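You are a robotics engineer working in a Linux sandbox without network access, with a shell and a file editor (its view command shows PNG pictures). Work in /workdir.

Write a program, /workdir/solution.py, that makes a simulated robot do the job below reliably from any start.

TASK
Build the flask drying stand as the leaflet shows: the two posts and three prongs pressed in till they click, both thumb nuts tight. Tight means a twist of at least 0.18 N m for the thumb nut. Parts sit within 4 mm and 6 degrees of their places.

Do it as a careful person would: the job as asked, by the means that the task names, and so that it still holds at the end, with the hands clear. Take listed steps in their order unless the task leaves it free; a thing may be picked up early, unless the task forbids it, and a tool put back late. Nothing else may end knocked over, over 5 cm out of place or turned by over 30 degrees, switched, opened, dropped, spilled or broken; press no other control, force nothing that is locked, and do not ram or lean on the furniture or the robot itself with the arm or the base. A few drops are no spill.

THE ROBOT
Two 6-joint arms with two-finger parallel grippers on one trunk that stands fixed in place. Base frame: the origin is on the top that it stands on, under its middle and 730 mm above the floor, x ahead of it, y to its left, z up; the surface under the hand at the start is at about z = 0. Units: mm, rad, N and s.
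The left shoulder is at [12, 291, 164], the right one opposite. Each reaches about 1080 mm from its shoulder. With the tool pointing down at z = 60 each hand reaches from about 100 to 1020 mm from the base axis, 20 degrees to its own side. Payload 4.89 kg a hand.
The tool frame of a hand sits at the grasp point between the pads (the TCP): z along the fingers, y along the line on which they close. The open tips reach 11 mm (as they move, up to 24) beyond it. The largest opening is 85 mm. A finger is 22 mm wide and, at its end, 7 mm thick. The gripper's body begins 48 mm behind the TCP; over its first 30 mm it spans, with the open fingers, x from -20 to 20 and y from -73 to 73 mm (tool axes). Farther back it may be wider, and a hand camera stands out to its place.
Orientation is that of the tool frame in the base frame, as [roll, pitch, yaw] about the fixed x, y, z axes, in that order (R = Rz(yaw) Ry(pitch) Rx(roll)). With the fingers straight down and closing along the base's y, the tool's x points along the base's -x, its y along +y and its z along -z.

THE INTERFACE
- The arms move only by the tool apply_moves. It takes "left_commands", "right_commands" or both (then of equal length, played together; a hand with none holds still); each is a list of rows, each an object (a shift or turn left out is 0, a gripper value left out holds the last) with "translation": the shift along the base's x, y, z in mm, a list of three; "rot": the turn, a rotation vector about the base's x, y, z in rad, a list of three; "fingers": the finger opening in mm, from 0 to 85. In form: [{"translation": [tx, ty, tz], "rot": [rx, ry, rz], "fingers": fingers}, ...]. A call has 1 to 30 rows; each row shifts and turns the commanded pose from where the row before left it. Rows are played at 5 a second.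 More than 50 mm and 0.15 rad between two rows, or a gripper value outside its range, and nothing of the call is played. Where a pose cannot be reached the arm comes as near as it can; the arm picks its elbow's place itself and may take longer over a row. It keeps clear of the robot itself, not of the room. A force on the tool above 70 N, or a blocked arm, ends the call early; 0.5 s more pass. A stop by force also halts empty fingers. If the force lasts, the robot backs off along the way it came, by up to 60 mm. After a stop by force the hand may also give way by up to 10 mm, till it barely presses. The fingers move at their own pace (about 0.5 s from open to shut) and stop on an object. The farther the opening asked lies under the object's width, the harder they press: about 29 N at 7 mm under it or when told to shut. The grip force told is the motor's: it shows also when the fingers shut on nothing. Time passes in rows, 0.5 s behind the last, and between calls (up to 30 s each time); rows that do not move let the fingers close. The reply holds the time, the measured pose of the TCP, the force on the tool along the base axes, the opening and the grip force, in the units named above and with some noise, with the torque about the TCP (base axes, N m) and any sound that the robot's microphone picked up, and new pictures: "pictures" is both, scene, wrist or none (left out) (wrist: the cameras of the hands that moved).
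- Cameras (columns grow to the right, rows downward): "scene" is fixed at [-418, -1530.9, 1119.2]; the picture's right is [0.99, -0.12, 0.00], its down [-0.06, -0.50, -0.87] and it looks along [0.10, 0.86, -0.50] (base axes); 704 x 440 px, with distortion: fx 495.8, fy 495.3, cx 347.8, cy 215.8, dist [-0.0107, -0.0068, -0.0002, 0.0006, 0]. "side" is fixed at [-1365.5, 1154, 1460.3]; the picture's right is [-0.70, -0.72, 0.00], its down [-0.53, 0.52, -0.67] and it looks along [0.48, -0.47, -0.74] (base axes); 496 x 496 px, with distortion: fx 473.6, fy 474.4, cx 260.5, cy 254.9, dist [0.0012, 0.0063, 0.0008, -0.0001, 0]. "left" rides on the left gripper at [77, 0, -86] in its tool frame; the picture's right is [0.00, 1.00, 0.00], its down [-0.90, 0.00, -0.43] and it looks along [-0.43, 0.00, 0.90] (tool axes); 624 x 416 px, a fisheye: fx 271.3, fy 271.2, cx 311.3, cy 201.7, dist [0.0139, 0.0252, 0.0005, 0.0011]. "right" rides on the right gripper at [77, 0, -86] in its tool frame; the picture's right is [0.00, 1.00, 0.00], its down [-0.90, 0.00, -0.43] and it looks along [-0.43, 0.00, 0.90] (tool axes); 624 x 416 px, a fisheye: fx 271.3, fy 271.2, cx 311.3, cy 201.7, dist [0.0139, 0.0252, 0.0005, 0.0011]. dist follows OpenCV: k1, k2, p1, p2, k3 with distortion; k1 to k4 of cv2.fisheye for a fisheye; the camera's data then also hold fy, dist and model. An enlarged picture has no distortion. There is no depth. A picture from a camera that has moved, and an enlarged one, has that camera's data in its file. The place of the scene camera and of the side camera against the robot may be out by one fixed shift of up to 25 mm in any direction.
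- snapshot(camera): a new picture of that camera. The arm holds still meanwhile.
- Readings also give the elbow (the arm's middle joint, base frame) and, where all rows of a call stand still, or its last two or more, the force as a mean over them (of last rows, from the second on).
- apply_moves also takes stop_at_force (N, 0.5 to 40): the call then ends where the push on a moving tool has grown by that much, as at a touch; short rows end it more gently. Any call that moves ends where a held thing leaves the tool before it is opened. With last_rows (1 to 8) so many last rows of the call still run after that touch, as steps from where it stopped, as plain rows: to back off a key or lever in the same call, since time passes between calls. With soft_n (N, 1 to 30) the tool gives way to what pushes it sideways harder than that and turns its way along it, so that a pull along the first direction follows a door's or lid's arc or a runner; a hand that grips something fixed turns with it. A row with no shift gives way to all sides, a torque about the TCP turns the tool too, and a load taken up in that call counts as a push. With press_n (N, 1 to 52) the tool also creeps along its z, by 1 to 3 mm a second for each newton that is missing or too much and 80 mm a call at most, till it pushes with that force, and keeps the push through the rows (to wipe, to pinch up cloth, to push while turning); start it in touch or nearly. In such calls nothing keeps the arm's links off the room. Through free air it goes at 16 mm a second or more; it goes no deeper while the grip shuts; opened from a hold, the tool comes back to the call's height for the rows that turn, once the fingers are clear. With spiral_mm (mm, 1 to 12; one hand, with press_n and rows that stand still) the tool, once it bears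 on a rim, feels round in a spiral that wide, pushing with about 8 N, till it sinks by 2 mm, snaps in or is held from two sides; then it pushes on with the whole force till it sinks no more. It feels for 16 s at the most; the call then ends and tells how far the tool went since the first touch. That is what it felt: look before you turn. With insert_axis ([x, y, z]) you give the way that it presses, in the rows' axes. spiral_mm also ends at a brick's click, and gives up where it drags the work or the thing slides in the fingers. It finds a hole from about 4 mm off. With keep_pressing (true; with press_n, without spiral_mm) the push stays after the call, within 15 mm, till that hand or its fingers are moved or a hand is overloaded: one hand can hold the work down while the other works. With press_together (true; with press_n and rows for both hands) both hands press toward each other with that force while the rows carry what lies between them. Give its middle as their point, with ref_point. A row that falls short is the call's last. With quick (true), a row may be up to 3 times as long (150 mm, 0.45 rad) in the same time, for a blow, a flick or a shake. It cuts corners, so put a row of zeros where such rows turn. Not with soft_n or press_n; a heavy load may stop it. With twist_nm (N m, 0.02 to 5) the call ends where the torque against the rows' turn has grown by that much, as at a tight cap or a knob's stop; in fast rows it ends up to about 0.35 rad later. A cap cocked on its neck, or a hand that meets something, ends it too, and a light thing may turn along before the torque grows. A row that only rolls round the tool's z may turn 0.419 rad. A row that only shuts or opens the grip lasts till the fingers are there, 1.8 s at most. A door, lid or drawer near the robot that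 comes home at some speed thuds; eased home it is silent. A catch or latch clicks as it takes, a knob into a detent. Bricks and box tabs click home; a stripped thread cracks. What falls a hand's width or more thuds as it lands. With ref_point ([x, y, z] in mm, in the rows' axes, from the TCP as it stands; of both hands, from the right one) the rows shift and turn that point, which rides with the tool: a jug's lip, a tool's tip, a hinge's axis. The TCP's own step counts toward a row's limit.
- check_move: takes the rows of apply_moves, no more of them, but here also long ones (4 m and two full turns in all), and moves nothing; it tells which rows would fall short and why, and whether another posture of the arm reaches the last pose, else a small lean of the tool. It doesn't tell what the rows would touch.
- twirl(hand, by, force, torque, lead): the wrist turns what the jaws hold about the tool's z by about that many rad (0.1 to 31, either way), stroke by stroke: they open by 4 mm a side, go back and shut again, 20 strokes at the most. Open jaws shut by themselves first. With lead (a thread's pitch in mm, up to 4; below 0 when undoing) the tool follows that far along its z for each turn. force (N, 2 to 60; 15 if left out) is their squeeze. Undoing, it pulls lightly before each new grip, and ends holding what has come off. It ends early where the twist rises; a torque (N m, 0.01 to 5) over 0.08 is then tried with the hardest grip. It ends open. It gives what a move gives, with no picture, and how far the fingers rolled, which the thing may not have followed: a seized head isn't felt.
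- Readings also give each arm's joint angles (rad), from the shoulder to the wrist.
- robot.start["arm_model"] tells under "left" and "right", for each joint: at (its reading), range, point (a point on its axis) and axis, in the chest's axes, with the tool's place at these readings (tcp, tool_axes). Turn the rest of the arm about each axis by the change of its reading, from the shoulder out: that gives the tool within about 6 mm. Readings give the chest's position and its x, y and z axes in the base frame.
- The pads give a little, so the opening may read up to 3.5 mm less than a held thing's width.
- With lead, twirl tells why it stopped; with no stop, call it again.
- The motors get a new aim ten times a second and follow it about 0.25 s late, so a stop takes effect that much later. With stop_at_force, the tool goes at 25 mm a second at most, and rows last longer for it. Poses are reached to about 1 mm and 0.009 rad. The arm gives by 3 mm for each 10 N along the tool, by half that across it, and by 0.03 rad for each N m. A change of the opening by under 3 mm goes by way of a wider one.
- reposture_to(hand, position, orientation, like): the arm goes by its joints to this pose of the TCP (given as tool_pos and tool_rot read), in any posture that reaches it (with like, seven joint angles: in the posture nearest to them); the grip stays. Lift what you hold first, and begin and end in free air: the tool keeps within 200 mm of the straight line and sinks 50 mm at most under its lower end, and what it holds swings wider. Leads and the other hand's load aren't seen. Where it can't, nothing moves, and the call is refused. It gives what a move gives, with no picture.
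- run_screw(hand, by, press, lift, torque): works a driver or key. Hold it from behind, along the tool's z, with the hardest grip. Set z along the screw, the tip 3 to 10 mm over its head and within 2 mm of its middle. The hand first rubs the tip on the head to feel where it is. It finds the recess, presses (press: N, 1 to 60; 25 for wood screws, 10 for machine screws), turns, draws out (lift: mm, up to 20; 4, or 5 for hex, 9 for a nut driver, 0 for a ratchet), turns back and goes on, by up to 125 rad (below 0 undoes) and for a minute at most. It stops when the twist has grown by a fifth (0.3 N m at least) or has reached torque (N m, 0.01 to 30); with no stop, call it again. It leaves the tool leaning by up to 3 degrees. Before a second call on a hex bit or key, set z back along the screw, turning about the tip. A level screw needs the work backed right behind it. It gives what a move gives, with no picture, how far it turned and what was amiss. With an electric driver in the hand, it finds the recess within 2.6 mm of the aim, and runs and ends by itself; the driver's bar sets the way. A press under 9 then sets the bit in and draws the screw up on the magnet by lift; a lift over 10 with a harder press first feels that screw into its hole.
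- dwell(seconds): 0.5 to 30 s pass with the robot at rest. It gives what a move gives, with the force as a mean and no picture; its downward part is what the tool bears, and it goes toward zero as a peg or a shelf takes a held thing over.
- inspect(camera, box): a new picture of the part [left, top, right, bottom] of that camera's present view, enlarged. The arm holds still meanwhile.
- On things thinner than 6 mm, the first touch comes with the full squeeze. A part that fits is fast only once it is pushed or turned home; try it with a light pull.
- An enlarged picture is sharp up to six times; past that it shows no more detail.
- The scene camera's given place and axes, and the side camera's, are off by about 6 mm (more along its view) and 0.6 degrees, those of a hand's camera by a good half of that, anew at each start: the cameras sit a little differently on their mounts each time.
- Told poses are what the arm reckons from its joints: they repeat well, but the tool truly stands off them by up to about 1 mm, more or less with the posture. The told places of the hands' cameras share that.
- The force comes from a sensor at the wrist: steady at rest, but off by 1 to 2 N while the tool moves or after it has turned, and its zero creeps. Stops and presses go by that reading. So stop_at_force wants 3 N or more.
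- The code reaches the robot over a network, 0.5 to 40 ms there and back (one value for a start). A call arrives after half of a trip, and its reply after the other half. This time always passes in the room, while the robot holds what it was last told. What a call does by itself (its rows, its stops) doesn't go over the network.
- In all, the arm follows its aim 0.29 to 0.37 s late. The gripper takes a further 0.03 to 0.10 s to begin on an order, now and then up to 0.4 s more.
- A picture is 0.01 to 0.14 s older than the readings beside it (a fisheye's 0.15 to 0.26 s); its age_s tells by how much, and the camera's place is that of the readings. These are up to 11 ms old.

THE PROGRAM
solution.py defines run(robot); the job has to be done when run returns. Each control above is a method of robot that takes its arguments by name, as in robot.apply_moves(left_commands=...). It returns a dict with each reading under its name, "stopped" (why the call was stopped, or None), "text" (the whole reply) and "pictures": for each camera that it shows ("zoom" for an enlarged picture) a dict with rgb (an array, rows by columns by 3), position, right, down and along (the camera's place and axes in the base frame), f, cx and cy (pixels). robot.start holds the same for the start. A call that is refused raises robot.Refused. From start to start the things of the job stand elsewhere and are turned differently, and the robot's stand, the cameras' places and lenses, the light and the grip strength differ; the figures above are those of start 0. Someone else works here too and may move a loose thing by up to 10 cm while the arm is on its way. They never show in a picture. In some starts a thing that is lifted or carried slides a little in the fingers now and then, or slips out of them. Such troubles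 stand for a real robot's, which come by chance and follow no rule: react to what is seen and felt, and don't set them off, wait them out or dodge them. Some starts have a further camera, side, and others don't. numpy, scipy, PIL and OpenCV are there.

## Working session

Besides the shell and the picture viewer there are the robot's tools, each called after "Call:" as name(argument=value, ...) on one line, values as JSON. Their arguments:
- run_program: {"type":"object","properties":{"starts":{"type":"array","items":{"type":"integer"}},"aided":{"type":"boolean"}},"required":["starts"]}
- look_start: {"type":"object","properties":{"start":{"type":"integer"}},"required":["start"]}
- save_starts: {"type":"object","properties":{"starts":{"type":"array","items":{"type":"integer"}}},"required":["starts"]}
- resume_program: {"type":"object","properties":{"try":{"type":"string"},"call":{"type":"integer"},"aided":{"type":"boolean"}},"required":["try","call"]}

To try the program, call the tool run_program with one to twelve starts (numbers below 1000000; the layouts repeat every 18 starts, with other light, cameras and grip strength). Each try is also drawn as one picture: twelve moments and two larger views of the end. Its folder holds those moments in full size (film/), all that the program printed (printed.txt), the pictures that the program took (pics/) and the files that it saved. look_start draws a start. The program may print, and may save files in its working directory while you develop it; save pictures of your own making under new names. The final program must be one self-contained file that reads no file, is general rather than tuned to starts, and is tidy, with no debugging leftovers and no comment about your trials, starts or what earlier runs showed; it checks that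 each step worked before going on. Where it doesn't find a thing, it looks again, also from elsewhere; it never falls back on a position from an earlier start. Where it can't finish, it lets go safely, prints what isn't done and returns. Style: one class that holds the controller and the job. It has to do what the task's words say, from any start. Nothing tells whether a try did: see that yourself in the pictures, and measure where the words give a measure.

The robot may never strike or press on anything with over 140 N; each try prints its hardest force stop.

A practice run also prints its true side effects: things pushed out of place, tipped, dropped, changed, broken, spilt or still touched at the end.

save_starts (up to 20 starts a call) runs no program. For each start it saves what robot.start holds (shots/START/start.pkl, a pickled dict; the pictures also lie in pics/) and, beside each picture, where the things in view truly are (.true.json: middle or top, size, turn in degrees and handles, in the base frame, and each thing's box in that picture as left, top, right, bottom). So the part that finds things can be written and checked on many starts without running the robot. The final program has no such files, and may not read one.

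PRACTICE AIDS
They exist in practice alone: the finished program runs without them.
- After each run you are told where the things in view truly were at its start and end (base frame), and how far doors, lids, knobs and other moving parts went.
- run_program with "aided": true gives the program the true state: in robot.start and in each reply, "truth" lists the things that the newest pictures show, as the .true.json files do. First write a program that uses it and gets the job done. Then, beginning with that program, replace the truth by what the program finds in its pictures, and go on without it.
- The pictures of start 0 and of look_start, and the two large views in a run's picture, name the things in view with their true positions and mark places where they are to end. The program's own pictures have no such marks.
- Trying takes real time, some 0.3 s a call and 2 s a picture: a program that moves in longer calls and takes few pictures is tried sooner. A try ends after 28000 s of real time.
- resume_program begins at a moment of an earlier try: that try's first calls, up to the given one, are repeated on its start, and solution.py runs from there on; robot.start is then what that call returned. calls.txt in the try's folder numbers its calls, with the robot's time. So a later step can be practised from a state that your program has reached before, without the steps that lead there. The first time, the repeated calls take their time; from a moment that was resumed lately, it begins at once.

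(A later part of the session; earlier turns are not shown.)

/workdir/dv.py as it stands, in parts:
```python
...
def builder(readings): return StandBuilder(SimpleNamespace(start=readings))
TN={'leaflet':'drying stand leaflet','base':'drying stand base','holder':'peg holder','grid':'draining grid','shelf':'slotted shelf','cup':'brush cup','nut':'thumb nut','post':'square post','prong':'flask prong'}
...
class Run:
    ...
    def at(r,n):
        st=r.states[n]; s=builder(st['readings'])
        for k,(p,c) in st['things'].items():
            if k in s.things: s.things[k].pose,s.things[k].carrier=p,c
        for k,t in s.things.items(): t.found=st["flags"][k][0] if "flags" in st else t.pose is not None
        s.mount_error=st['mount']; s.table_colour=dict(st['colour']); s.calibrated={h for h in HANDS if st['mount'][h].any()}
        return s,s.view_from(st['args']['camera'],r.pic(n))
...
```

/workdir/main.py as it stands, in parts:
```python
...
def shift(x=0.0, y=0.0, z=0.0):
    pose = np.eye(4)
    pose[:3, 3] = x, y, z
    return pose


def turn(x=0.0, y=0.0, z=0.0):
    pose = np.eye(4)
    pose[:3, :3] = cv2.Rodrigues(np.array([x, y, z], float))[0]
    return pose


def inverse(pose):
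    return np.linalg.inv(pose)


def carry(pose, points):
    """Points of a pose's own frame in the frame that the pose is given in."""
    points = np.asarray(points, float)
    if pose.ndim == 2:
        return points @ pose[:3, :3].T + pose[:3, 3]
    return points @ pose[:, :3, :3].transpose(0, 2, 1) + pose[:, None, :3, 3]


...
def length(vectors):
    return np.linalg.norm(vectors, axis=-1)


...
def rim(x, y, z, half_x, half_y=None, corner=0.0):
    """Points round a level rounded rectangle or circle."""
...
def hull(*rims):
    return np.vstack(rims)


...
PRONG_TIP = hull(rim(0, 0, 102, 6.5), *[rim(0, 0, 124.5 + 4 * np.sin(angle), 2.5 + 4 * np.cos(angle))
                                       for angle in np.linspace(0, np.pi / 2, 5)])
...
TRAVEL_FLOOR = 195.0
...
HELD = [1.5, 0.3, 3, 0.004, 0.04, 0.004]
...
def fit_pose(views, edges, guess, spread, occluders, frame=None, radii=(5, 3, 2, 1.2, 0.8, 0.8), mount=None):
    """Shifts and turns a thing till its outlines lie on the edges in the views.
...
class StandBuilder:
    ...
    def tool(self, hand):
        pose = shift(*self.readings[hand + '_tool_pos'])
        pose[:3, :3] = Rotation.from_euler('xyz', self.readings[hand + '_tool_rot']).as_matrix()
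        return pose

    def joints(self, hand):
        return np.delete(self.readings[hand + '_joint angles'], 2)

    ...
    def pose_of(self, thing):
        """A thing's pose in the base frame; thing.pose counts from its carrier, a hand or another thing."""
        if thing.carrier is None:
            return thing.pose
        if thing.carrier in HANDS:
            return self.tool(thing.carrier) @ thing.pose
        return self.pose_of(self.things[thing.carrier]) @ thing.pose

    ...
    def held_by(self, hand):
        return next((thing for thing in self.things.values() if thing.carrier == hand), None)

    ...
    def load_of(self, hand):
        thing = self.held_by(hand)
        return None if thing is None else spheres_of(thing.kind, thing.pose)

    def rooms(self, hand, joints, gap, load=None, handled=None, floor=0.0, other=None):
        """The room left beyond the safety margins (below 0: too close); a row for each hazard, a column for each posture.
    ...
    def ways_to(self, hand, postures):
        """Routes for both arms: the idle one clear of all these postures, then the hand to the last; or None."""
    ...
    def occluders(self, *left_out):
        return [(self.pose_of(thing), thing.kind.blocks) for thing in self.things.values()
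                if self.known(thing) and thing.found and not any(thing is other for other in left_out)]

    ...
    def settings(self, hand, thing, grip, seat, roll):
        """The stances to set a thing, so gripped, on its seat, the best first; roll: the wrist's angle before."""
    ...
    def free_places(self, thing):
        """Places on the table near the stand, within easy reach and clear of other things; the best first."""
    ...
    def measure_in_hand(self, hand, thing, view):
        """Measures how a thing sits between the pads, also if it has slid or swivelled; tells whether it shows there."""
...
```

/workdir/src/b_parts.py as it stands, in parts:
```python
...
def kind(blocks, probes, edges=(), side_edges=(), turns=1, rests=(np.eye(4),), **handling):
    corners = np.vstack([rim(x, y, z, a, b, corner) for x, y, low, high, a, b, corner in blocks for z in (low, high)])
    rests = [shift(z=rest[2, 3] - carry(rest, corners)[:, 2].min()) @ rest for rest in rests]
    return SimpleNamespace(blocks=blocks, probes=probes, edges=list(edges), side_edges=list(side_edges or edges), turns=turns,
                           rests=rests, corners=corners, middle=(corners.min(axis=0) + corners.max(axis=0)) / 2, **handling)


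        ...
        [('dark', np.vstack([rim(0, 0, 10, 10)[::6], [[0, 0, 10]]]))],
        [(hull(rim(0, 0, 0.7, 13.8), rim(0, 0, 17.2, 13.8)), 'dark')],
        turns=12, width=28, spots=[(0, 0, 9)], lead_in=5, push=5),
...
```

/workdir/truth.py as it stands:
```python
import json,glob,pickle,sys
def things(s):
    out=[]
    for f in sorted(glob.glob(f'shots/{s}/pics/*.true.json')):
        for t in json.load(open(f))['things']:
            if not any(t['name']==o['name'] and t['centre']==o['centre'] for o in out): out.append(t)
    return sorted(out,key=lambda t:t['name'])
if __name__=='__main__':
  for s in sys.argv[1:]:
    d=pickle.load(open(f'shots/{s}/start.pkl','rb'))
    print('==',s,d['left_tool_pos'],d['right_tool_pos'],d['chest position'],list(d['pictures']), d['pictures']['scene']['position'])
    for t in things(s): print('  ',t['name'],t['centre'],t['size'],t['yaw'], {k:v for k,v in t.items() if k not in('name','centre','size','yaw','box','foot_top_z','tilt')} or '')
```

```bash
cd /workdir && sed -i "s/\[(hull(rim(0, 0, 0.7, 13.8), rim(0, 0, 17.2, 13.8)), 'dark')\]/[(hull(rim(0, 0, 5, 13.7), rim(0, 0, 17.4, 13.7)), 'dark')]/" src/b_parts.py && cat > b3.py <<'E'
# in-hand benchmark: b3.py kindname
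from dv import *
def held_cases(kind,pat='01[6-9]*'):
    for d in sorted(glob.glob('runs/'+pat)):
        R=Run(d[5:]); last=None
        for n,st in sorted(R.states.items()):
            if st['control']!='snapshot' or not st.get('truth') or n not in R.files: continue
            h=[k for k,(p,c) in st['things'].items() if c==st['args']['camera'] and k.startswith(kind)]
            if not h or st['readings'][st['args']['camera']+'_finger_gap']<5: continue
            s,v=R.at(n); th=s.things[h[0]]; tr=[t for t in st['truth'] if t['name']==TN[kind]]
            if not tr: continue
            tr=min(tr,key=lambda t:length(t['centre']-carry(s.pose_of(th),th.kind.middle)))
            yield d[5:],n,s,v,th,tr
def tilt(P): return np.degrees(np.arccos(np.clip(P[2,2],-1,1)))
if __name__=='__main__':
  for d,n,s,v,th,tr in held_cases(sys.argv[1],*sys.argv[2:]):
    P=s.pose_of(th); qs=[]; f0=s.fit
    def fit(*a,**k): r=f0(*a,**k); qs.append(r.quality); return r
    s.fit=fit; ok=s.measure_in_hand(v.hand,th,v); Q=s.pose_of(th)
    print(d,n,ok,'q',np.round(qs[0],2),np.round(max(qs[1:]+[0]),2),'prior',(carry(P,th.kind.middle)-tr['centre']).round(1),'post',(carry(Q,th.kind.middle)-tr['centre']).round(1),'tilt %.0f->%.0f true %d'%(tilt(P),tilt(Q),tr['tilt']))
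E
python3 b3.py nut; python3 b3.py prong
```

```text
016_start1 308 True q 0.82 0 prior [ 0.1 -0.  -0.6] post [ 0.  -0.  -0.1] tilt 0->0 true 3
016_start1 310 True q 0.92 0 prior [ 0.1  0.3 -0.2] post [ 0.2  0.1 -0.3] tilt 0->0 true 3
016_start1 313 True q 0.97 0 prior [ 0.1  0.8 -0.3] post [ 0.4 -0.  -1. ] tilt 0->0 true 3
016_start1 317 True q 0.89 0 prior [ 0.3  0.3 -0.7] post [ 0.2  0.3 -0.2] tilt 0->0 true 2
016_start3 222 True q 1.0 0 prior [-0.5 -0.  -0.2] post [-0.1  0.7 -1. ] tilt 0->0 true 2
016_start3 225 True q 1.0 0 prior [ 0.1 -0.2  0.2] post [ 0.4  0.4 -0.5] tilt 0->0 true 2
016_start3 530 True q 1.0 0 prior [-0.2  1.1  0.4] post [ 0.2  0.3 -0.8] tilt 1->1 true 3
016_start3 532 True q 1.0 0 prior [-0.8  0.8 -0.4] post [-0.4  0.3 -1. ] tilt 0->0 true 2
016_start3 535 True q 1.0 0 prior [-0.8  0.3  0.3] post [-0.3 -0.6 -0.9] tilt 1->1 true 3
016_start3 542 True q 1.0 0 prior [-0.8  1.  -0.2] post [-0.3  0.  -1.2] tilt 0->0 true 2
016_start4 162 True q 0.95 0 prior [-0.2  1.   0.1] post [-0.2  0.8 -0.1] tilt 0->0 true 0
016_start4 168 True q 1.0 0 prior [ 0.1  0.5 -0.2] post [ 0.   0.2 -0.6] tilt 0->0 true 0
016_start5 258 True q 0.97 0 prior [ 0.2 -0.2  0.1] post [ 0.4 -0.  -0.1] tilt 0->0 true 1
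016_start5 260 True q 0.93 0 prior [-0.3 -0.2 -0.1] post [-0.2 -0.2 -0.4] tilt 0->0 true 1
016_start5 264 True q 1.0 0 prior [ 0.4 -0.1  0.3] post [ 0.6 -0.4 -0.2] tilt 0->0 true 1
016_start6 194 True q 0.98 0 prior [ 0.3 -0.5 -0.2] post [ 0.4 -0.2 -0.8] tilt 0->0 true 2
016_start6 200 True q 0.74 0.78 prior [-0.3  0.4  0.2] post [-0.2 -0.   0. ] tilt 0->0 true 2
016_start6 560 True q 0.85 0 prior [-0.5 -0.1 -0.5] post [-0.3 -0.2 -0.4] tilt 0->0 true 0
016_start6 563 True q 0.9 0 prior [1.9 0.1 0.7] post [ 0.7 -0.1 -1.5] tilt 0->1 true 1
016_start8 194 True q 0.85 0 prior [ 1.4 -0.   0.1] post [ 0.8 -0.  -0.7] tilt 0->0 true 1
016_start8 198 True q 0.8 0.82 prior [ 1.   0.1 -0.2] post [ 0.5  0.2 -0.9] tilt 0->0 true 1
016_start9 234 True q 0.98 0 prior [-0.1  0.  -0.2] post [-0.3  0.2 -0.8] tilt 0->0 true 1
016_start9 237 True q 1.0 0 prior [ 0.1 -0.7 -2.1] post [-0.1  0.  -1.5] tilt 0->1 true 1
016_start9 258 True q 0.98 0 prior [-0.7 -0.6  0.6] post [-0.3 -0.4 -0.4] tilt 0->0 true 1
016_start9 262 True q 0.88 0 prior [-0.5 -0.6  0.1] post [-0.2 -0.6 -0.4] tilt 0->0 true 1
016_start9 561 True q 1.0 0 prior [-0.1  0.2  0.4] post [ 0.1 -0.4  0. ] tilt 0->0 true 2
016_start9 564 True q 0.95 0 prior [-0.4  0.8 -0.5] post [-0.3  0.5 -0.7] tilt 0->0 true 2
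017_start10 228 True q 0.97 0 prior [ 0.6  0.1 -0.3] post [ 0.1 -0.1 -0.4] tilt 0->0 true 0
017_start10 232 True q 1.0 0 prior [ 0.8 -0.1  0.4] post [ 0.3 -0.3  0.2] tilt 0->0 true 0
017_start10 252 True q 1.0 0 prior [0.3 0.1 0.2] post [ 0.9  1.1 -1.2] tilt 0->0 true 2
017_start10 258 True q 1.0 0 prior [0.  0.1 0.4] post [ 0.4  0.9 -0.7] tilt 0->0 true 2
018_start10 233 True q 1.0 0 prior [0.6 0.2 0. ] post [ 1.3  1.3 -1. ] tilt 0->1 true 3
018_start10 237 True q 1.0 0 prior [-0.1 -0.2 -0.7] post [ 0.7  0.9 -1.8] tilt 0->0 true 3
018_start10 324 True q 0.82 0 prior [ 0.8 -0.2  0. ] post [ 0.6 -0.1 -0.3] tilt 0->0 true 2
018_start10 326 True q 0.23 0.76 prior [ 0.7 -1.3  0.3] post [ 0.3 -0.6 -0.4] tilt 17->6 true 2
018_start10 329 True q 0.54 0.94 prior [ 0.7 -0.8  0.4] post [0.  0.3 0. ] tilt 17->6 true 2
018_start10 351 True q 0.95 0 prior [-0.   0.5  0.2] post [-0.1  0.4 -0.2] tilt 0->0 true 1
018_start10 353 True q 0.29 0.86 prior [ 1.  -0.7  1.4] post [0.5 0.1 0.3] tilt 17->6 true 1
018_start10 356 True q 0.54 0.92 prior [ 0.9 -1.   0.8] post [ 0.4  0.  -0.1] tilt 17->6 true 1
018_start10 380 True q 0.94 0 prior [-0.   0.   0.2] post [-0.1  0.  -0.5] tilt 1->1 true 1
018_start10 382 True q 0.29 0.84 prior [ 0.6 -0.8  1.3] post [0.1 0.1 0.1] tilt 18->7 true 1
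018_start10 385 True q 0.43 0.94 prior [ 0.5 -0.4  0.3] post [ 0.   0.4 -0.4] tilt 18->6 true 1
018_start10 407 True q 0.84 0 prior [ 0.4 -0.1  0.3] post [ 0.3 -0.1 -0.3] tilt 0->1 true 2
018_start10 409 True q 0.31 0.83 prior [ 0.9 -0.7  0.1] post [ 0.3  0.3 -0.7] tilt 18->6 true 2
018_start10 412 True q 0.56 1.0 prior [ 0.9 -1.6  0.8] post [ 0.2 -0.4  0.3] tilt 18->6 true 2
018_start10 436 True q 0.84 0 prior [0.3 0.4 0.4] post [0.4 0.2 0.3] tilt 0->0 true 1
018_start10 438 True q 0.68 0.84 prior [0.7 0.3 0.3] post [0.7 0.2 1.1] tilt 0->6 true 1
018_start10 441 True q 0.74 0.86 prior [0.3 0.1 0.4] post [ 1.1 -1.6 -2.3] tilt 0->1 true 1
018_start10 445 True q 0.68 0.86 prior [ 0.8  0.7 -0.5] post [ 1.7 -1.3 -3. ] tilt 0->1 true 1
018_start9 279 True q 1.0 0 prior [ 0.3 -0.3  0.5] post [ 0.6 -0.1  0.1] tilt 0->0 true 2
016_start1 652 True q 0.79 0.71 prior [0.  0.3 1.1] post [0.2 0.  0.3] tilt 0->1 true 0
016_start1 656 True q 0.47 0.5 prior [ 0.1 -0.2 -0.1] post [ 0.1 -0.2 -0.1] tilt 0->0 true 0
016_start1 682 True q 0.62 0.71 prior [0.3 0.5 1. ] post [ 0.3  1.1 -3.2] tilt 0->0 true 0
016_start1 686 True q 0.52 0.52 prior [ 0.4 -0.1  0.9] post [ 0.4 -0.1  0.9] tilt 0->0 true 0
016_start1 711 True q 0.88 0 prior [ 0.6 -0.2  1.3] post [ 0.3 -0.3 -1.1] tilt 0->1 true 1
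016_start1 713 True q 0.78 0.78 prior [ 0.6  0.7 -1.5] post [ 0.2  0.5 -1.6] tilt 1->1 true 1
016_start1 716 True q 0.86 0 prior [ 0.6  0.3 -1.4] post [ 0.4  0.3 -1.1] tilt 1->1 true 1
016_start1 719 True q 0.85 0 prior [ 0.6  0.6 -0.6] post [ 0.2  0.4 -0.7] tilt 1->1 true 1
016_start1 723 True q 0.65 0.65 prior [ 0.4  0.1 -0.8] post [-0.3 -0.3 -1.1] tilt 0->1 true 1
016_start10 237 True q 0.77 0.69 prior [0.8 0.3 0.8] post [0.5 0.8 1.3] tilt 0->0 true 0
016_start10 240 True q 0.5 0.57 prior [0.4 1.  0.3] post [0.4 1.  0.3] tilt 0->0 true 0
016_start10 267 True q 0.7 0.71 prior [ 0.1 -0.   1. ] post [0.1 0.1 1.1] tilt 0->0 true 0
016_start10 271 True q 0.46 0.53 prior [0.3 0.2 1.6] post [0.3 0.2 1.6] tilt 0->0 true 0
016_start10 300 True q 0.61 0.69 prior [ 0.4 -0.2  1.7] post [-0.2 -0.8 -2.4] tilt 0->0 true 0
016_start10 302 True q 0.76 0.71 prior [1.  0.8 0.1] post [ 0.7  0.6 -0.1] tilt 1->1 true 0
016_start10 305 True q 0.82 0 prior [ 0.4  1.  -0.2] post [ 0.1  0.9 -0.5] tilt 1->1 true 0
016_start10 311 True q 0.52 0.55 prior [ 0.8  0.7 -0.1] post [ 0.8  0.7 -0.1] tilt 0->0 true 1
016_start11 495 True q 0.72 0.77 prior [-0.4 -0.3  1.2] post [ 0.1 -0.4  0. ] tilt 0->0 true 0
016_start11 501 True q 0.45 0.49 prior [-0.4  0.4  0.1] post [-0.4  0.4  0.1] tilt 0->0 true 1
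016_start11 524 True q 0.74 0.82 prior [-0.6 -0.1  2.7] post [ 0.3  0.1 -1.6] tilt 0->1 true 1
016_start11 529 True q 0.44 0.52 prior [-0.8 -0.2  2.1] post [-0.8 -0.2  2.1] tilt 0->0 true 0
016_start11 553 True q 0.79 0.66 prior [-0.9 -0.2  1.5] post [-0.6 -0.1  2. ] tilt 0->0 true 0
016_start11 556 True q 0.44 0.59 prior [0.4 0.3 1.5] post [0.4 0.3 1.5] tilt 0->0 true 0
016_start12 252 True q 0.83 0 prior [-0.3 -1.   0.6] post [-0.  -0.9  0.6] tilt 0->0 true 0
016_start12 255 True q 0.45 0.52 prior [-0.2 -0.6  0.6] post [-0.2 -0.6  0.6] tilt 0->0 true 0
016_start12 280 True q 0.84 0 prior [-0.1 -0.2  1. ] post [-0.1 -0.2  0.5] tilt 0->0 true 0
016_start12 283 True q 0.55 0.62 prior [-0.1 -0.1  0.6] post [-0.1 -0.1  0.6] tilt 0->0 true 0
016_start12 313 True q 0.79 0.79 prior [0.4 0.8 2.1] post [ 0.2  0.8 -0.4] tilt 0->0 true 0
016_start12 319 True q 0.58 0.62 prior [0.1 1.2 0.1] post [-0.   0.7 -0.2] tilt 0->0 true 0
016_start2 101 True q 0.75 0.84 prior [-0.9 -0.2  0.7] post [-1.3  0.4 -3.5] tilt 0->0 true 0
016_start2 105 True q 0.52 0.6 prior [0.2 0.1 0.2] post [0.2 0.1 0.2] tilt 0->0 true 0
016_start2 130 True q 0.9 0 prior [ 0.1 -0.2  0.2] post [-0.6 -0.1  0.1] tilt 0->1 true 1
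016_start2 135 True q 0.58 0.64 prior [ 0.   0.4 -0.4] post [-0.1  0.5 -0.9] tilt 0->0 true 0
016_start3 774 True q 0.85 0 prior [ 0.  -0.6  0.3] post [-0.   0.1  1.3] tilt 0->0 true 0
016_start3 777 True q 0.62 0.65 prior [0.1 0.4 0.6] post [-0.5  1.9 -0.3] tilt 0->1 true 0
016_start4 550 True q 0.81 0 prior [-0.2 -0.   0.8] post [-0.4 -0.   0.3] tilt 0->0 true 0
016_start4 555 True q 0.71 0.77 prior [ 0.3 -0.5  0.7] post [ 0.7 -1.7 -2.2] tilt 0->0 true 0
016_start4 582 True q 0.77 0.86 prior [ 0.8 -0.   1.4] post [ 1.3 -0.9 -1.9] tilt 0->0 true 0
016_start4 586 True q 0.66 0.74 prior [ 0.5 -0.3  0.7] post [ 0.6 -0.5 -0.3] tilt 0->0 true 0
016_start4 616 True q 0.67 0.7 prior [-0.1 -0.9  1.8] post [ 0.3 -0.5  1. ] tilt 0->1 true 0
016_start4 619 True q 0.52 0.7 prior [ 0.7 -0.3  1.3] post [-3.5 -4.7  3.1] tilt 0->8 true 1
016_start5 651 True q 0.88 0 prior [-0.  -0.1  0.6] post [-0.3 -0.1 -1.5] tilt 0->0 true 0
016_start5 655 True q 0.53 0.66 prior [ 0.4  0.3 -1.3] post [ 5.  -0.5 -1.9] tilt 0->6 true 0
016_start5 688 True q 0.9 0 prior [0.  0.8 0.5] post [-0.2  0.9 -1.4] tilt 0->0 true 0
016_start5 692 True q 0.64 0.64 prior [-0.1  0.7 -0.4] post [-0.2  0.7 -1.2] tilt 0->0 true 0
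016_start5 717 True q 0.61 0.64 prior [ 0.6 -0.6  1.3] post [ 0.4 -0.4 -0.8] tilt 0->0 true 0
016_start5 719 True q 0.61 0.56 prior [ 0.6  1.  -0.2] post [0.4 0.6 0.2] tilt 0->1 true 0
016_start5 722 True q 0.86 0 prior [ 0.6  0.4 -0.2] post [ 0.4 -0.1 -0. ] tilt 0->1 true 0
016_start5 727 True q 0.51 0.66 prior [ 0.9  0.1 -0.8] post [ 1.8  5.2 -1.5] tilt 0->7 true 1
016_start7 468 True q 0.89 0 prior [-0.5  0.3  0.2] post [-0.9  0.1 -1.5] tilt 0->0 true 0
016_start7 471 True q 0.58 0.7 prior [-0.6  0.8  0.5] post [-3.1  5.1  1.1] tilt 0->7 true 0
016_start7 495 True q 0.74 0.77 prior [-0.   0.6  0.8] post [-0.3  0.5 -0.2] tilt 0->0 true 0
016_start7 499 True q 0.62 0.7 prior [-1.2  0.2 -0.1] post [-5.5  2.5 -0.9] tilt 0->6 true 0
016_start7 527 True q 0.76 0.84 prior [-0.   0.5  0.7] post [ 0.7  0.7 -2. ] tilt 0->1 true 0
016_start7 533 True q 0.58 0.61 prior [0.1 0.2 0. ] post [ 0.6  0.4 -0.4] tilt 0->0 true 0
016_start9 735 True q 0.9 0 prior [-0.2  0.7  0.7] post [-0.1  0.6 -0.6] tilt 0->0 true 0
016_start9 738 True q 0.74 0.72 prior [ 0.5  0.7 -0.7] post [ 0.6  0.8 -0.7] tilt 0->0 true 1
016_start9 763 True q 0.91 0 prior [ 0.1  0.2 -0.1] post [ 0.4  0.2 -1.6] tilt 0->0 true 1
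016_start9 766 True q 0.73 0.71 prior [-0.   0.4 -1.3] post [-0.2  0.9 -1.3] tilt 0->0 true 0
016_start9 793 True q 0.75 0.77 prior [0.4 0.2 1.2] post [ 0.3  0.4 -0.6] tilt 0->0 true 0
016_start9 799 True q 0.67 0.69 prior [ 1.   0.8 -0.8] post [ 0.7  0.5 -0.5] tilt 0->0 true 0
018_start10 511 True q 0.77 0.64 prior [ 0.5 -0.9  1.9] post [ 0.1 -0.1  0.7] tilt 1->1 true 0
018_start10 517 True q 0.47 0.58 prior [ 1.1  0.2 -0.4] post [ 1.1  0.2 -0.4] tilt 0->0 true 1
018_start10 543 True q 0.79 0.66 prior [ 0.4 -0.1  1.6] post [0.1 0.7 0.5] tilt 0->1 true 0
018_start10 547 True q 0.5 0.57 prior [-0.1  0.2  0.7] post [-0.1  0.2  0.7] tilt 0->0 true 1
018_start10 576 True q 0.64 0.64 prior [0.5 0.5 1.2] post [ 0.3  0.4 -0.2] tilt 0->0 true 0
018_start10 578 True q 0.6 0.49 prior [ 0.7  0.2 -0.1] post [ 0.4  0.1 -0. ] tilt 0->1 true 0
018_start10 581 True q 0.79 0.74 prior [ 0.6  0.3 -0.2] post [ 0.3  0.3 -0.2] tilt 1->1 true 0
018_start10 586 True q 0.49 0.58 prior [ 0.6  0.5 -0.4] post [ 0.6  0.5 -0.4] tilt 0->0 true 1
018_start10 619 True q 0.8 0 prior [0.5 0.1 1.5] post [0.4 0.  0.5] tilt 1->1 true 0
018_start10 621 True q 0.77 0.85 prior [ 0.5 -0.1  0.7] post [-0.6 -0.5 -2.5] tilt 1->1 true 0
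018_start10 624 True q 0.82 0 prior [ 0.6  0.1 -0.1] post [ 0.3  0.1 -0.2] tilt 1->1 true 1
018_start10 627 True q 0.81 0 prior [-0.2 -0.1  0.7] post [-0.1  0.1 -0.3] tilt 1->1 true 0
018_start10 631 True q 0.69 0.62 prior [-0.   0.1  0.3] post [-0.6 -0.2  0.2] tilt 1->1 true 1
018_start10 634 True q 0.82 0 prior [-0.6 -0.1  0.1] post [-0.7 -0.  -0.7] tilt 0->1 true 0
018_start10 636 True q 0.74 0.69 prior [ 0.7 -0.2  0.3] post [ 0.7 -0.3  0.2] tilt 0->0 true 0
018_start10 638 True q 0.72 0.63 prior [ 0.3  0.3 -0.1] post [ 0.3  0.5 -1. ] tilt 0->0 true 0
018_start10 641 True q 0.55 0.57 prior [-0.2  0.4 -0.3] post [-0.2  0.4 -0.3] tilt 0->0 true 0
018_start10 644 True q 0.6 0.38 prior [ 0.3  0.2 -0.4] post [ 0.3  0.8 -1.2] tilt 0->1 true 0
018_start10 654 True q 0.74 0.66 prior [0.3 1.1 0.1] post [0.1 1.3 0.8] tilt 0->0 true 0
018_start10 657 True q 0.69 0.63 prior [ 0.4 -0.3 -0. ] post [ 0.2 -0.3 -0.8] tilt 1->1 true 0
018_start10 660 True q 0.79 0.63 prior [0.1 0.2 0.4] post [-0.   0.4  0.4] tilt 0->0 true 0
018_start10 662 True q 0.79 0.76 prior [ 1.5  0.2 -0.2] post [ 1.4  0.3 -0.1] tilt 0->0 true 0
018_start10 688 True q 0.6 0.6 prior [-0.4  0.1 -0.5] post [-0.7  0.2 -1. ] tilt 0->0 true 0
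018_start10 691 True q 0.53 0.46 prior [0.3 0.6 0.1] post [0.3 0.6 0.1] tilt 0->0 true 0
018_start10 705 True q 0.72 0.72 prior [-0.7  0.7 -0.3] post [-1.   0.9  0.3] tilt 0->0 true 0
018_start10 708 True q 0.68 0.6 prior [-0.3 -0.3  0.3] post [-0.5 -0.2  0.4] tilt 0->1 true 0
018_start10 711 True q 0.85 0 prior [-0.   0.1  0.2] post [-0.3  0.3 -0.2] tilt 0->0 true 0
018_start10 713 True q 0.77 0.66 prior [ 1.2  0.  -0. ] post [1.3 0.1 0.3] tilt 0->0 true 0
018_start10 715 True q 0.72 0.72 prior [-0.2  1.  -0.2] post [-0.3  1.2  0.8] tilt 0->0 true 0
018_start10 717 True q 0.63 0.53 prior [ 0.6 -0.4 -0.4] post [ 0.7 -0.3  0.3] tilt 0->0 true 0
018_start10 719 True q 0.74 0.78 prior [-0.2 -0.2 -0. ] post [-0.2  0.  -0.9] tilt 0->0 true 0
018_start10 721 True q 0.62 0.59 prior [0.1 0.3 0.1] post [-0.2  0.4 -0.3] tilt 0->0 true 0
018_start10 724 True q 0.57 0.39 prior [0.9 0.4 0.2] post [ 0.9  1.2 -0.3] tilt 0->1 true 0
018_start10 734 True q 0.72 0.72 prior [-0.3  0.8 -0. ] post [-0.5  1.   0.7] tilt 0->0 true 0
018_start10 737 True q 0.65 0.65 prior [ 0.7 -0.5 -0.4] post [ 0.5 -0.2 -0.4] tilt 0->1 true 0
018_start10 740 True q 0.8 0.71 prior [-0.4 -0.  -0.5] post [-0.6  0.2 -0.2] tilt 0->0 true 0
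018_start10 742 True q 0.8 0 prior [ 1.1 -0.5 -0.6] post [ 1.2 -0.4 -0.2] tilt 0->0 true 0
```

```bash
cd /workdir && python3 b3.py cup | cut -c1-120| awk 'NR%2==0'; python3 b3.py shelf| cut -c1-120
```

```text
016_start1 108 True q 0.68 0.72 prior [ 0.1 -0.4 -0.8] post [ 0.1  0.6 -0.4] tilt 0->1 true 0
016_start10 114 True q 0.74 0.79 prior [ 0.4 -0.8 -1.3] post [ 0.7 -0.2 -0.6] tilt 0->1 true 0
016_start11 153 True q 0.76 0.73 prior [ 0.1  0.9 -0.8] post [ 0.3  0.3 -0.5] tilt 0->0 true 0
016_start3 110 True q 0.68 0.68 prior [-1.5 -0.6 -2.1] post [-0.6 -0.2 -0.8] tilt 0->1 true 0
016_start5 131 True q 0.87 0 prior [-0.1 -0.4 -0.8] post [ 0.1  0.5 -0.1] tilt 0->1 true 1
016_start6 78 True q 0.76 0.77 prior [ 0.4 -0.7  5.3] post [-0.1  0.  -0.2] tilt 0->1 true 0
016_start7 116 True q 0.52 0.57 prior [ 0.3  0.1 -0.7] post [ 0.3  0.1 -0.7] tilt 0->0 true 0
016_start8 75 True q 0.73 0.75 prior [0.2 0.  0.6] post [0.6 0.  0. ] tilt 0->0 true 0
016_start9 85 True q 0.83 0 prior [ 0.2 -0.4 -0.5] post [ 0.8 -0.1 -0.3] tilt 0->0 true 0
017_start10 108 True q 0.75 0.77 prior [ 0.2 -1.1 -0.2] post [ 0.2 -0.3 -0.2] tilt 0->0 true 0
018_start10 107 True q 0.71 0.73 prior [ 0.2 -1.3 -0.8] post [ 0.3 -1.  -0.6] tilt 0->1 true 0
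018_start3 115 True q 0.65 0.66 prior [-0.4 -0.6 -1.6] post [ 0.1 -0.3 -1.2] tilt 0->0 true 1
018_start9 115 True q 0.84 0 prior [-0.9 -0.3 -0.1] post [-0.3 -0.3 -0.2] tilt 0->0 true 0
016_start1 196 True q 1.0 0 prior [-0.6 -0.4 -0.9] post [-0.7 -0.3 -0.6] tilt 0->0 true 0
016_start1 198 True q 1.0 0 prior [-0.6 -0.9 -0.1] post [-0.5 -0.5 -0.4] tilt 0->0 true 0
016_start1 201 True q 1.0 0 prior [-0.  -0.2  0. ] post [ 0.4  0.1 -0.2] tilt 0->0 true 0
016_start1 205 True q 1.0 0 prior [-0.4 -0.4 -0.1] post [-0.1  0.1 -0.2] tilt 0->0 true 0
016_start10 201 True q 1.0 0 prior [ 0.7  0.1 -0.3] post [ 0.7  0.5 -0.2] tilt 0->0 true 0
016_start10 203 True q 1.0 0 prior [ 0.1  0.9 -0.4] post [ 0.1  0.2 -0.2] tilt 0->0 true 0
016_start10 206 True q 1.0 0 prior [-0.1  0.7 -0.2] post [-0.1  0.5 -0.5] tilt 0->0 true 0
016_start10 211 True q 1.0 0 prior [0.3 0.1 0.1] post [ 0.1 -0.1  0.2] tilt 0->0 true 0
016_start3 191 True q 1.0 0 prior [ 0.1  0.4 -0.1] post [-0.1  0.4  0.2] tilt 0->0 true 0
016_start3 193 True q 1.0 0 prior [-0.4  0.1  0.6] post [-0.4  0.5  0.4] tilt 0->0 true 0
016_start3 196 True q 1.0 0 prior [-0.2 -0.2 -0.1] post [-0.1  0.1 -0.2] tilt 0->0 true 0
016_start3 200 True q 1.0 0 prior [-0.8 -0.6 -0.4] post [-0.8 -0.3 -0.5] tilt 0->0 true 0
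016_start4 133 True q 1.0 0 prior [-0.4 -0.7 -0.1] post [-0.4 -0.3 -0.5] tilt 0->0 true 0
016_start4 136 True q 1.0 0 prior [ 0.6 -0.2 -0.1] post [ 0.5 -0.2 -0.3] tilt 0->0 true 0
016_start5 224 True q 1.0 0 prior [1.2 0.4 0.8] post [ 1.2 -0.  -0. ] tilt 0->0 true 0
016_start5 226 True q 1.0 0 prior [ 0.9  0.6 -0.4] post [ 0.8  0.7 -0.4] tilt 0->0 true 0
016_start5 230 True q 1.0 0 prior [ 1.1  0.5 -0.2] post [ 1.1  0.4 -0.2] tilt 0->0 true 0
016_start6 165 True q 1.0 0 prior [-0.3  0.4  3. ] post [-0.4  0.2  0.5] tilt 0->0 true 0
016_start6 168 True q 1.0 0 prior [-0.7  0.1  0.5] post [-0.5  0.1  0.3] tilt 0->0 true 0
016_start8 164 True q 1.0 0 prior [-0.3  0.4 -0.3] post [-0.6  0.6 -0.3] tilt 0->0 true 0
016_start8 166 True q 1.0 0 prior [-0.   0.5  0.6] post [-0.1  0.7  0.4] tilt 0->0 true 0
016_start8 170 True q 1.0 0 prior [-0.5  0.5 -0.1] post [-0.4  0.7  0. ] tilt 0->0 true 0
016_start9 192 True q 0.4 0.97 prior [0.6 0.9 0.2] post [ 0.1  0.  -0.3] tilt 1->21 true 21
016_start9 194 True q 0.35 0.95 prior [0.8 0.8 0.3] post [ 0.6  0.2 -0. ] tilt 0->21 true 21
016_start9 197 True q 0.4 0.99 prior [-0.3  0.6  0.2] post [-0.4  0.2 -0.1] tilt 1->20 true 20
016_start9 204 True q 0.47 1.0 prior [ 0.1 -0.1 -0.1] post [ 0.3 -0.3 -0.6] tilt 0->11 true 11
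017_start10 191 True q 1.0 0 prior [-0.2 -0.6  0.6] post [-0.1 -0.   0.5] tilt 0->0 true 0
017_start10 193 True q 1.0 0 prior [0.7 0.4 0.7] post [0.6 0.2 0.5] tilt 0->0 true 0
017_start10 196 True q 1.0 0 prior [0.7 0.5 0.5] post [0.7 0.4 0.5] tilt 0->0 true 0
017_start10 200 True q 1.0 0 prior [0.1 0.1 1. ] post [-0.1 -0.   0.8] tilt 0->0 true 0
018_start10 196 True q 1.0 0 prior [0.7 0.  0.1] post [ 1.1  0.4 -0.2] tilt 0->0 true 0
018_start10 198 True q 1.0 0 prior [1.  0.6 0. ] post [ 1.   0.5 -0.2] tilt 0->0 true 0
018_start10 201 True q 1.0 0 prior [ 1.2  1.1 -0.1] post [ 1.   1.  -0.4] tilt 0->0 true 0
018_start10 206 True q 1.0 0 prior [0.7 1.3 0. ] post [0.4 1.2 0. ] tilt 0->0 true 0
018_start9 229 True q 0.39 1.0 prior [ 0.2 -0.3 -0.2] post [ 0.1 -0.4 -0. ] tilt 1->22 true 22
018_start9 232 True q 1.0 0 prior [-0.4 -0.7  0.1] post [-0.2 -0.5  0.1] tilt 22->22 true 23
018_start9 234 True q 1.0 0 prior [-0.2 -0.6 -0.2] post [-0.2 -0.5 -0.1] tilt 22->22 true 22
018_start9 236 True q 1.0 0 prior [-0.2 -0.2 -0.2] post [-0.1  0.3 -0.3] tilt 22->22 true 22
018_start9 239 True q 0.99 0 prior [-0.4 -0.7 -0.1] post [-0.2 -0.5 -0.4] tilt 22->22 true 22
018_start9 242 True q 1.0 0 prior [-0.4  0.5  0.3] post [-0.3  0.2  0.2] tilt 0->1 true 1
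018_start9 244 True q 1.0 0 prior [ 0.3 -0.4  0.1] post [ 0.5 -0.1  0.2] tilt 0->0 true 1
018_start9 247 True q 1.0 0 prior [-0.5 -0.3 -0.5] post [-0.4 -0.1 -0.5] tilt 1->1 true 1
018_start9 253 True q 1.0 0 prior [ 0.4 -0.2 -0.3] post [ 0.5  0.2 -0.5] tilt 0->0 true 0
```

```bash
cd /workdir && cat > b4.py <<'E'
from b3 import *
cases=[c for c in held_cases('prong') if not(c[0]=='018_start10' and c[1]>640)]
collar=hull(rim(0, 0, 12.7, 7.7), rim(0, 0, 24, 7.7), rim(0, 0, 25, 6.7)); rod=hull(rim(0,0,25,4),rim(0,0,102,4))
rod2=hull(rim(0,0,25,3.8),rim(0,0,102,3.8))
V={'old':[(PRONG_TIP,'green'),(collar,'dark')],'none':[(PRONG_TIP,None),(collar,'dark')],'none+rod':[(PRONG_TIP,None),(collar,'dark'),(rod,None)],
 'nn+rod':[(PRONG_TIP,None),(collar,None),(rod,None)],'nn+rod2':[(PRONG_TIP,None),(collar,None),(rod2,None)],'g+n+rod':[(PRONG_TIP,None),(PRONG_TIP,'green'),(collar,'dark'),(rod,None)]}
for nm,E in V.items():
    q=[];e=[];w=[]
    for d,n,s,v,th,tr in cases:
        P=s.pose_of(th); pads=v.tool@shift(z=18); occ=s.occluders(th)
        f=fit_pose([v],E,P,HELD,occ,frame=v.tool); q.append(f.quality); e.append(v.tool[:3,:3].T@(carry(f.pose,th.kind.middle)-tr['centre']))
        G=[shift(z=-7)@P,shift(z=-14)@P]+[pads@turn(y=a)@inverse(pads)@P for a in (-.1,.1)]
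        fs=[fit_pose([v],E,g,HELD,occ,frame=v.tool) for g in G]
        w.append(max([x.quality for x in fs if length((x.pose-P)[:3,3])>4]+[0])-f.quality)
    print(nm,'q mean %.2f min %.2f'%(np.mean(q),np.min(q)),'err',np.mean(e,0),np.std(e,0),'wrong-right max %.2f mean %.2f'%(np.max(w),np.mean(w)))
E
python3 b4.py
```

```text
old q mean 0.69 min 0.44 err [-0.05 -0.09  0.16] [0.58 0.38 0.81] wrong-right max 0.18 mean -0.08
none q mean 0.77 min 0.49 err [ 0.2  -0.1  -0.38] [0.55 0.37 0.59] wrong-right max 0.32 mean -0.11
none+rod q mean 0.76 min 0.60 err [ 0.14 -0.16 -0.32] [0.51 0.37 0.59] wrong-right max 0.10 mean -0.10
nn+rod q mean 0.79 min 0.64 err [ 0.16 -0.16 -0.32] [0.53 0.37 0.59] wrong-right max 0.04 mean -0.11
nn+rod2 q mean 0.80 min 0.62 err [ 0.23 -0.15 -0.37] [0.52 0.36 0.59] wrong-right max 0.03 mean -0.11
g+n+rod q mean 0.75 min 0.60 err [ 0.06 -0.16 -0.21] [0.52 0.37 0.64] wrong-right max -0.01 mean -0.13
```

```bash
cd /workdir && cat > t1.py <<'E'
from dv import *
m=pickle.load(open('runs/018_start9/marks.pkl','rb')); print(sorted(m))
def load(st):
    s=builder(st['readings']); s.mount_error=st['mount']
    for n,t in s.things.items(): (t.pose,t.carrier),(t.found,t.done)=st['things'][n],st['flags'][n]
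    return s
s=load(m[max(m)]); t=s.held_by('left'); print(t.name,s.joints('left'),s.joints('right'))
for p in s.free_places(t):
    st=s.settings('left',t,inverse(t.pose),p,0); print(p[:2,3],len(st),[bool(s.ways_to('left',x.postures)) for x in st[:2]])
print(s.rooms('left',s.joints('left'),28,s.load_of('left'),floor=TRAVEL_FLOOR,other=s.joints('right')).T)
m=pickle.load(open('runs/018_start4/marks.pkl','rb')); s=load(m[max(m)]); t=s.held_by('right')
for p in s.free_places(t):
    st=s.settings('right',t,inverse(t.pose),p,0); print(p[:2,3],len(st),[bool(s.ways_to('right',x.postures)) for x in st[:2]])
E
python3 t1.py
```

```text
[65, 95, 123, 154, 170, 186, 214, 229, 261, 280]
nut 1 [ 0.17 -0.22  2.05  1.84  1.57  0.81] [-2.3   0.3   0.7   1.    1.57  0.  ]
[ 180. -120.] 0 []
[ 480. -210.] 0 []
[ 480. -270.] 0 []
[ 240. -210.] 0 []
[420. -90.] 0 []
[420. -30.] 0 []
[[   inf 216.49 148.46 525.19 151.81  10.05 118.      inf    inf    inf  46.29    inf    inf  35.45    inf    inf    inf    inf]]
```

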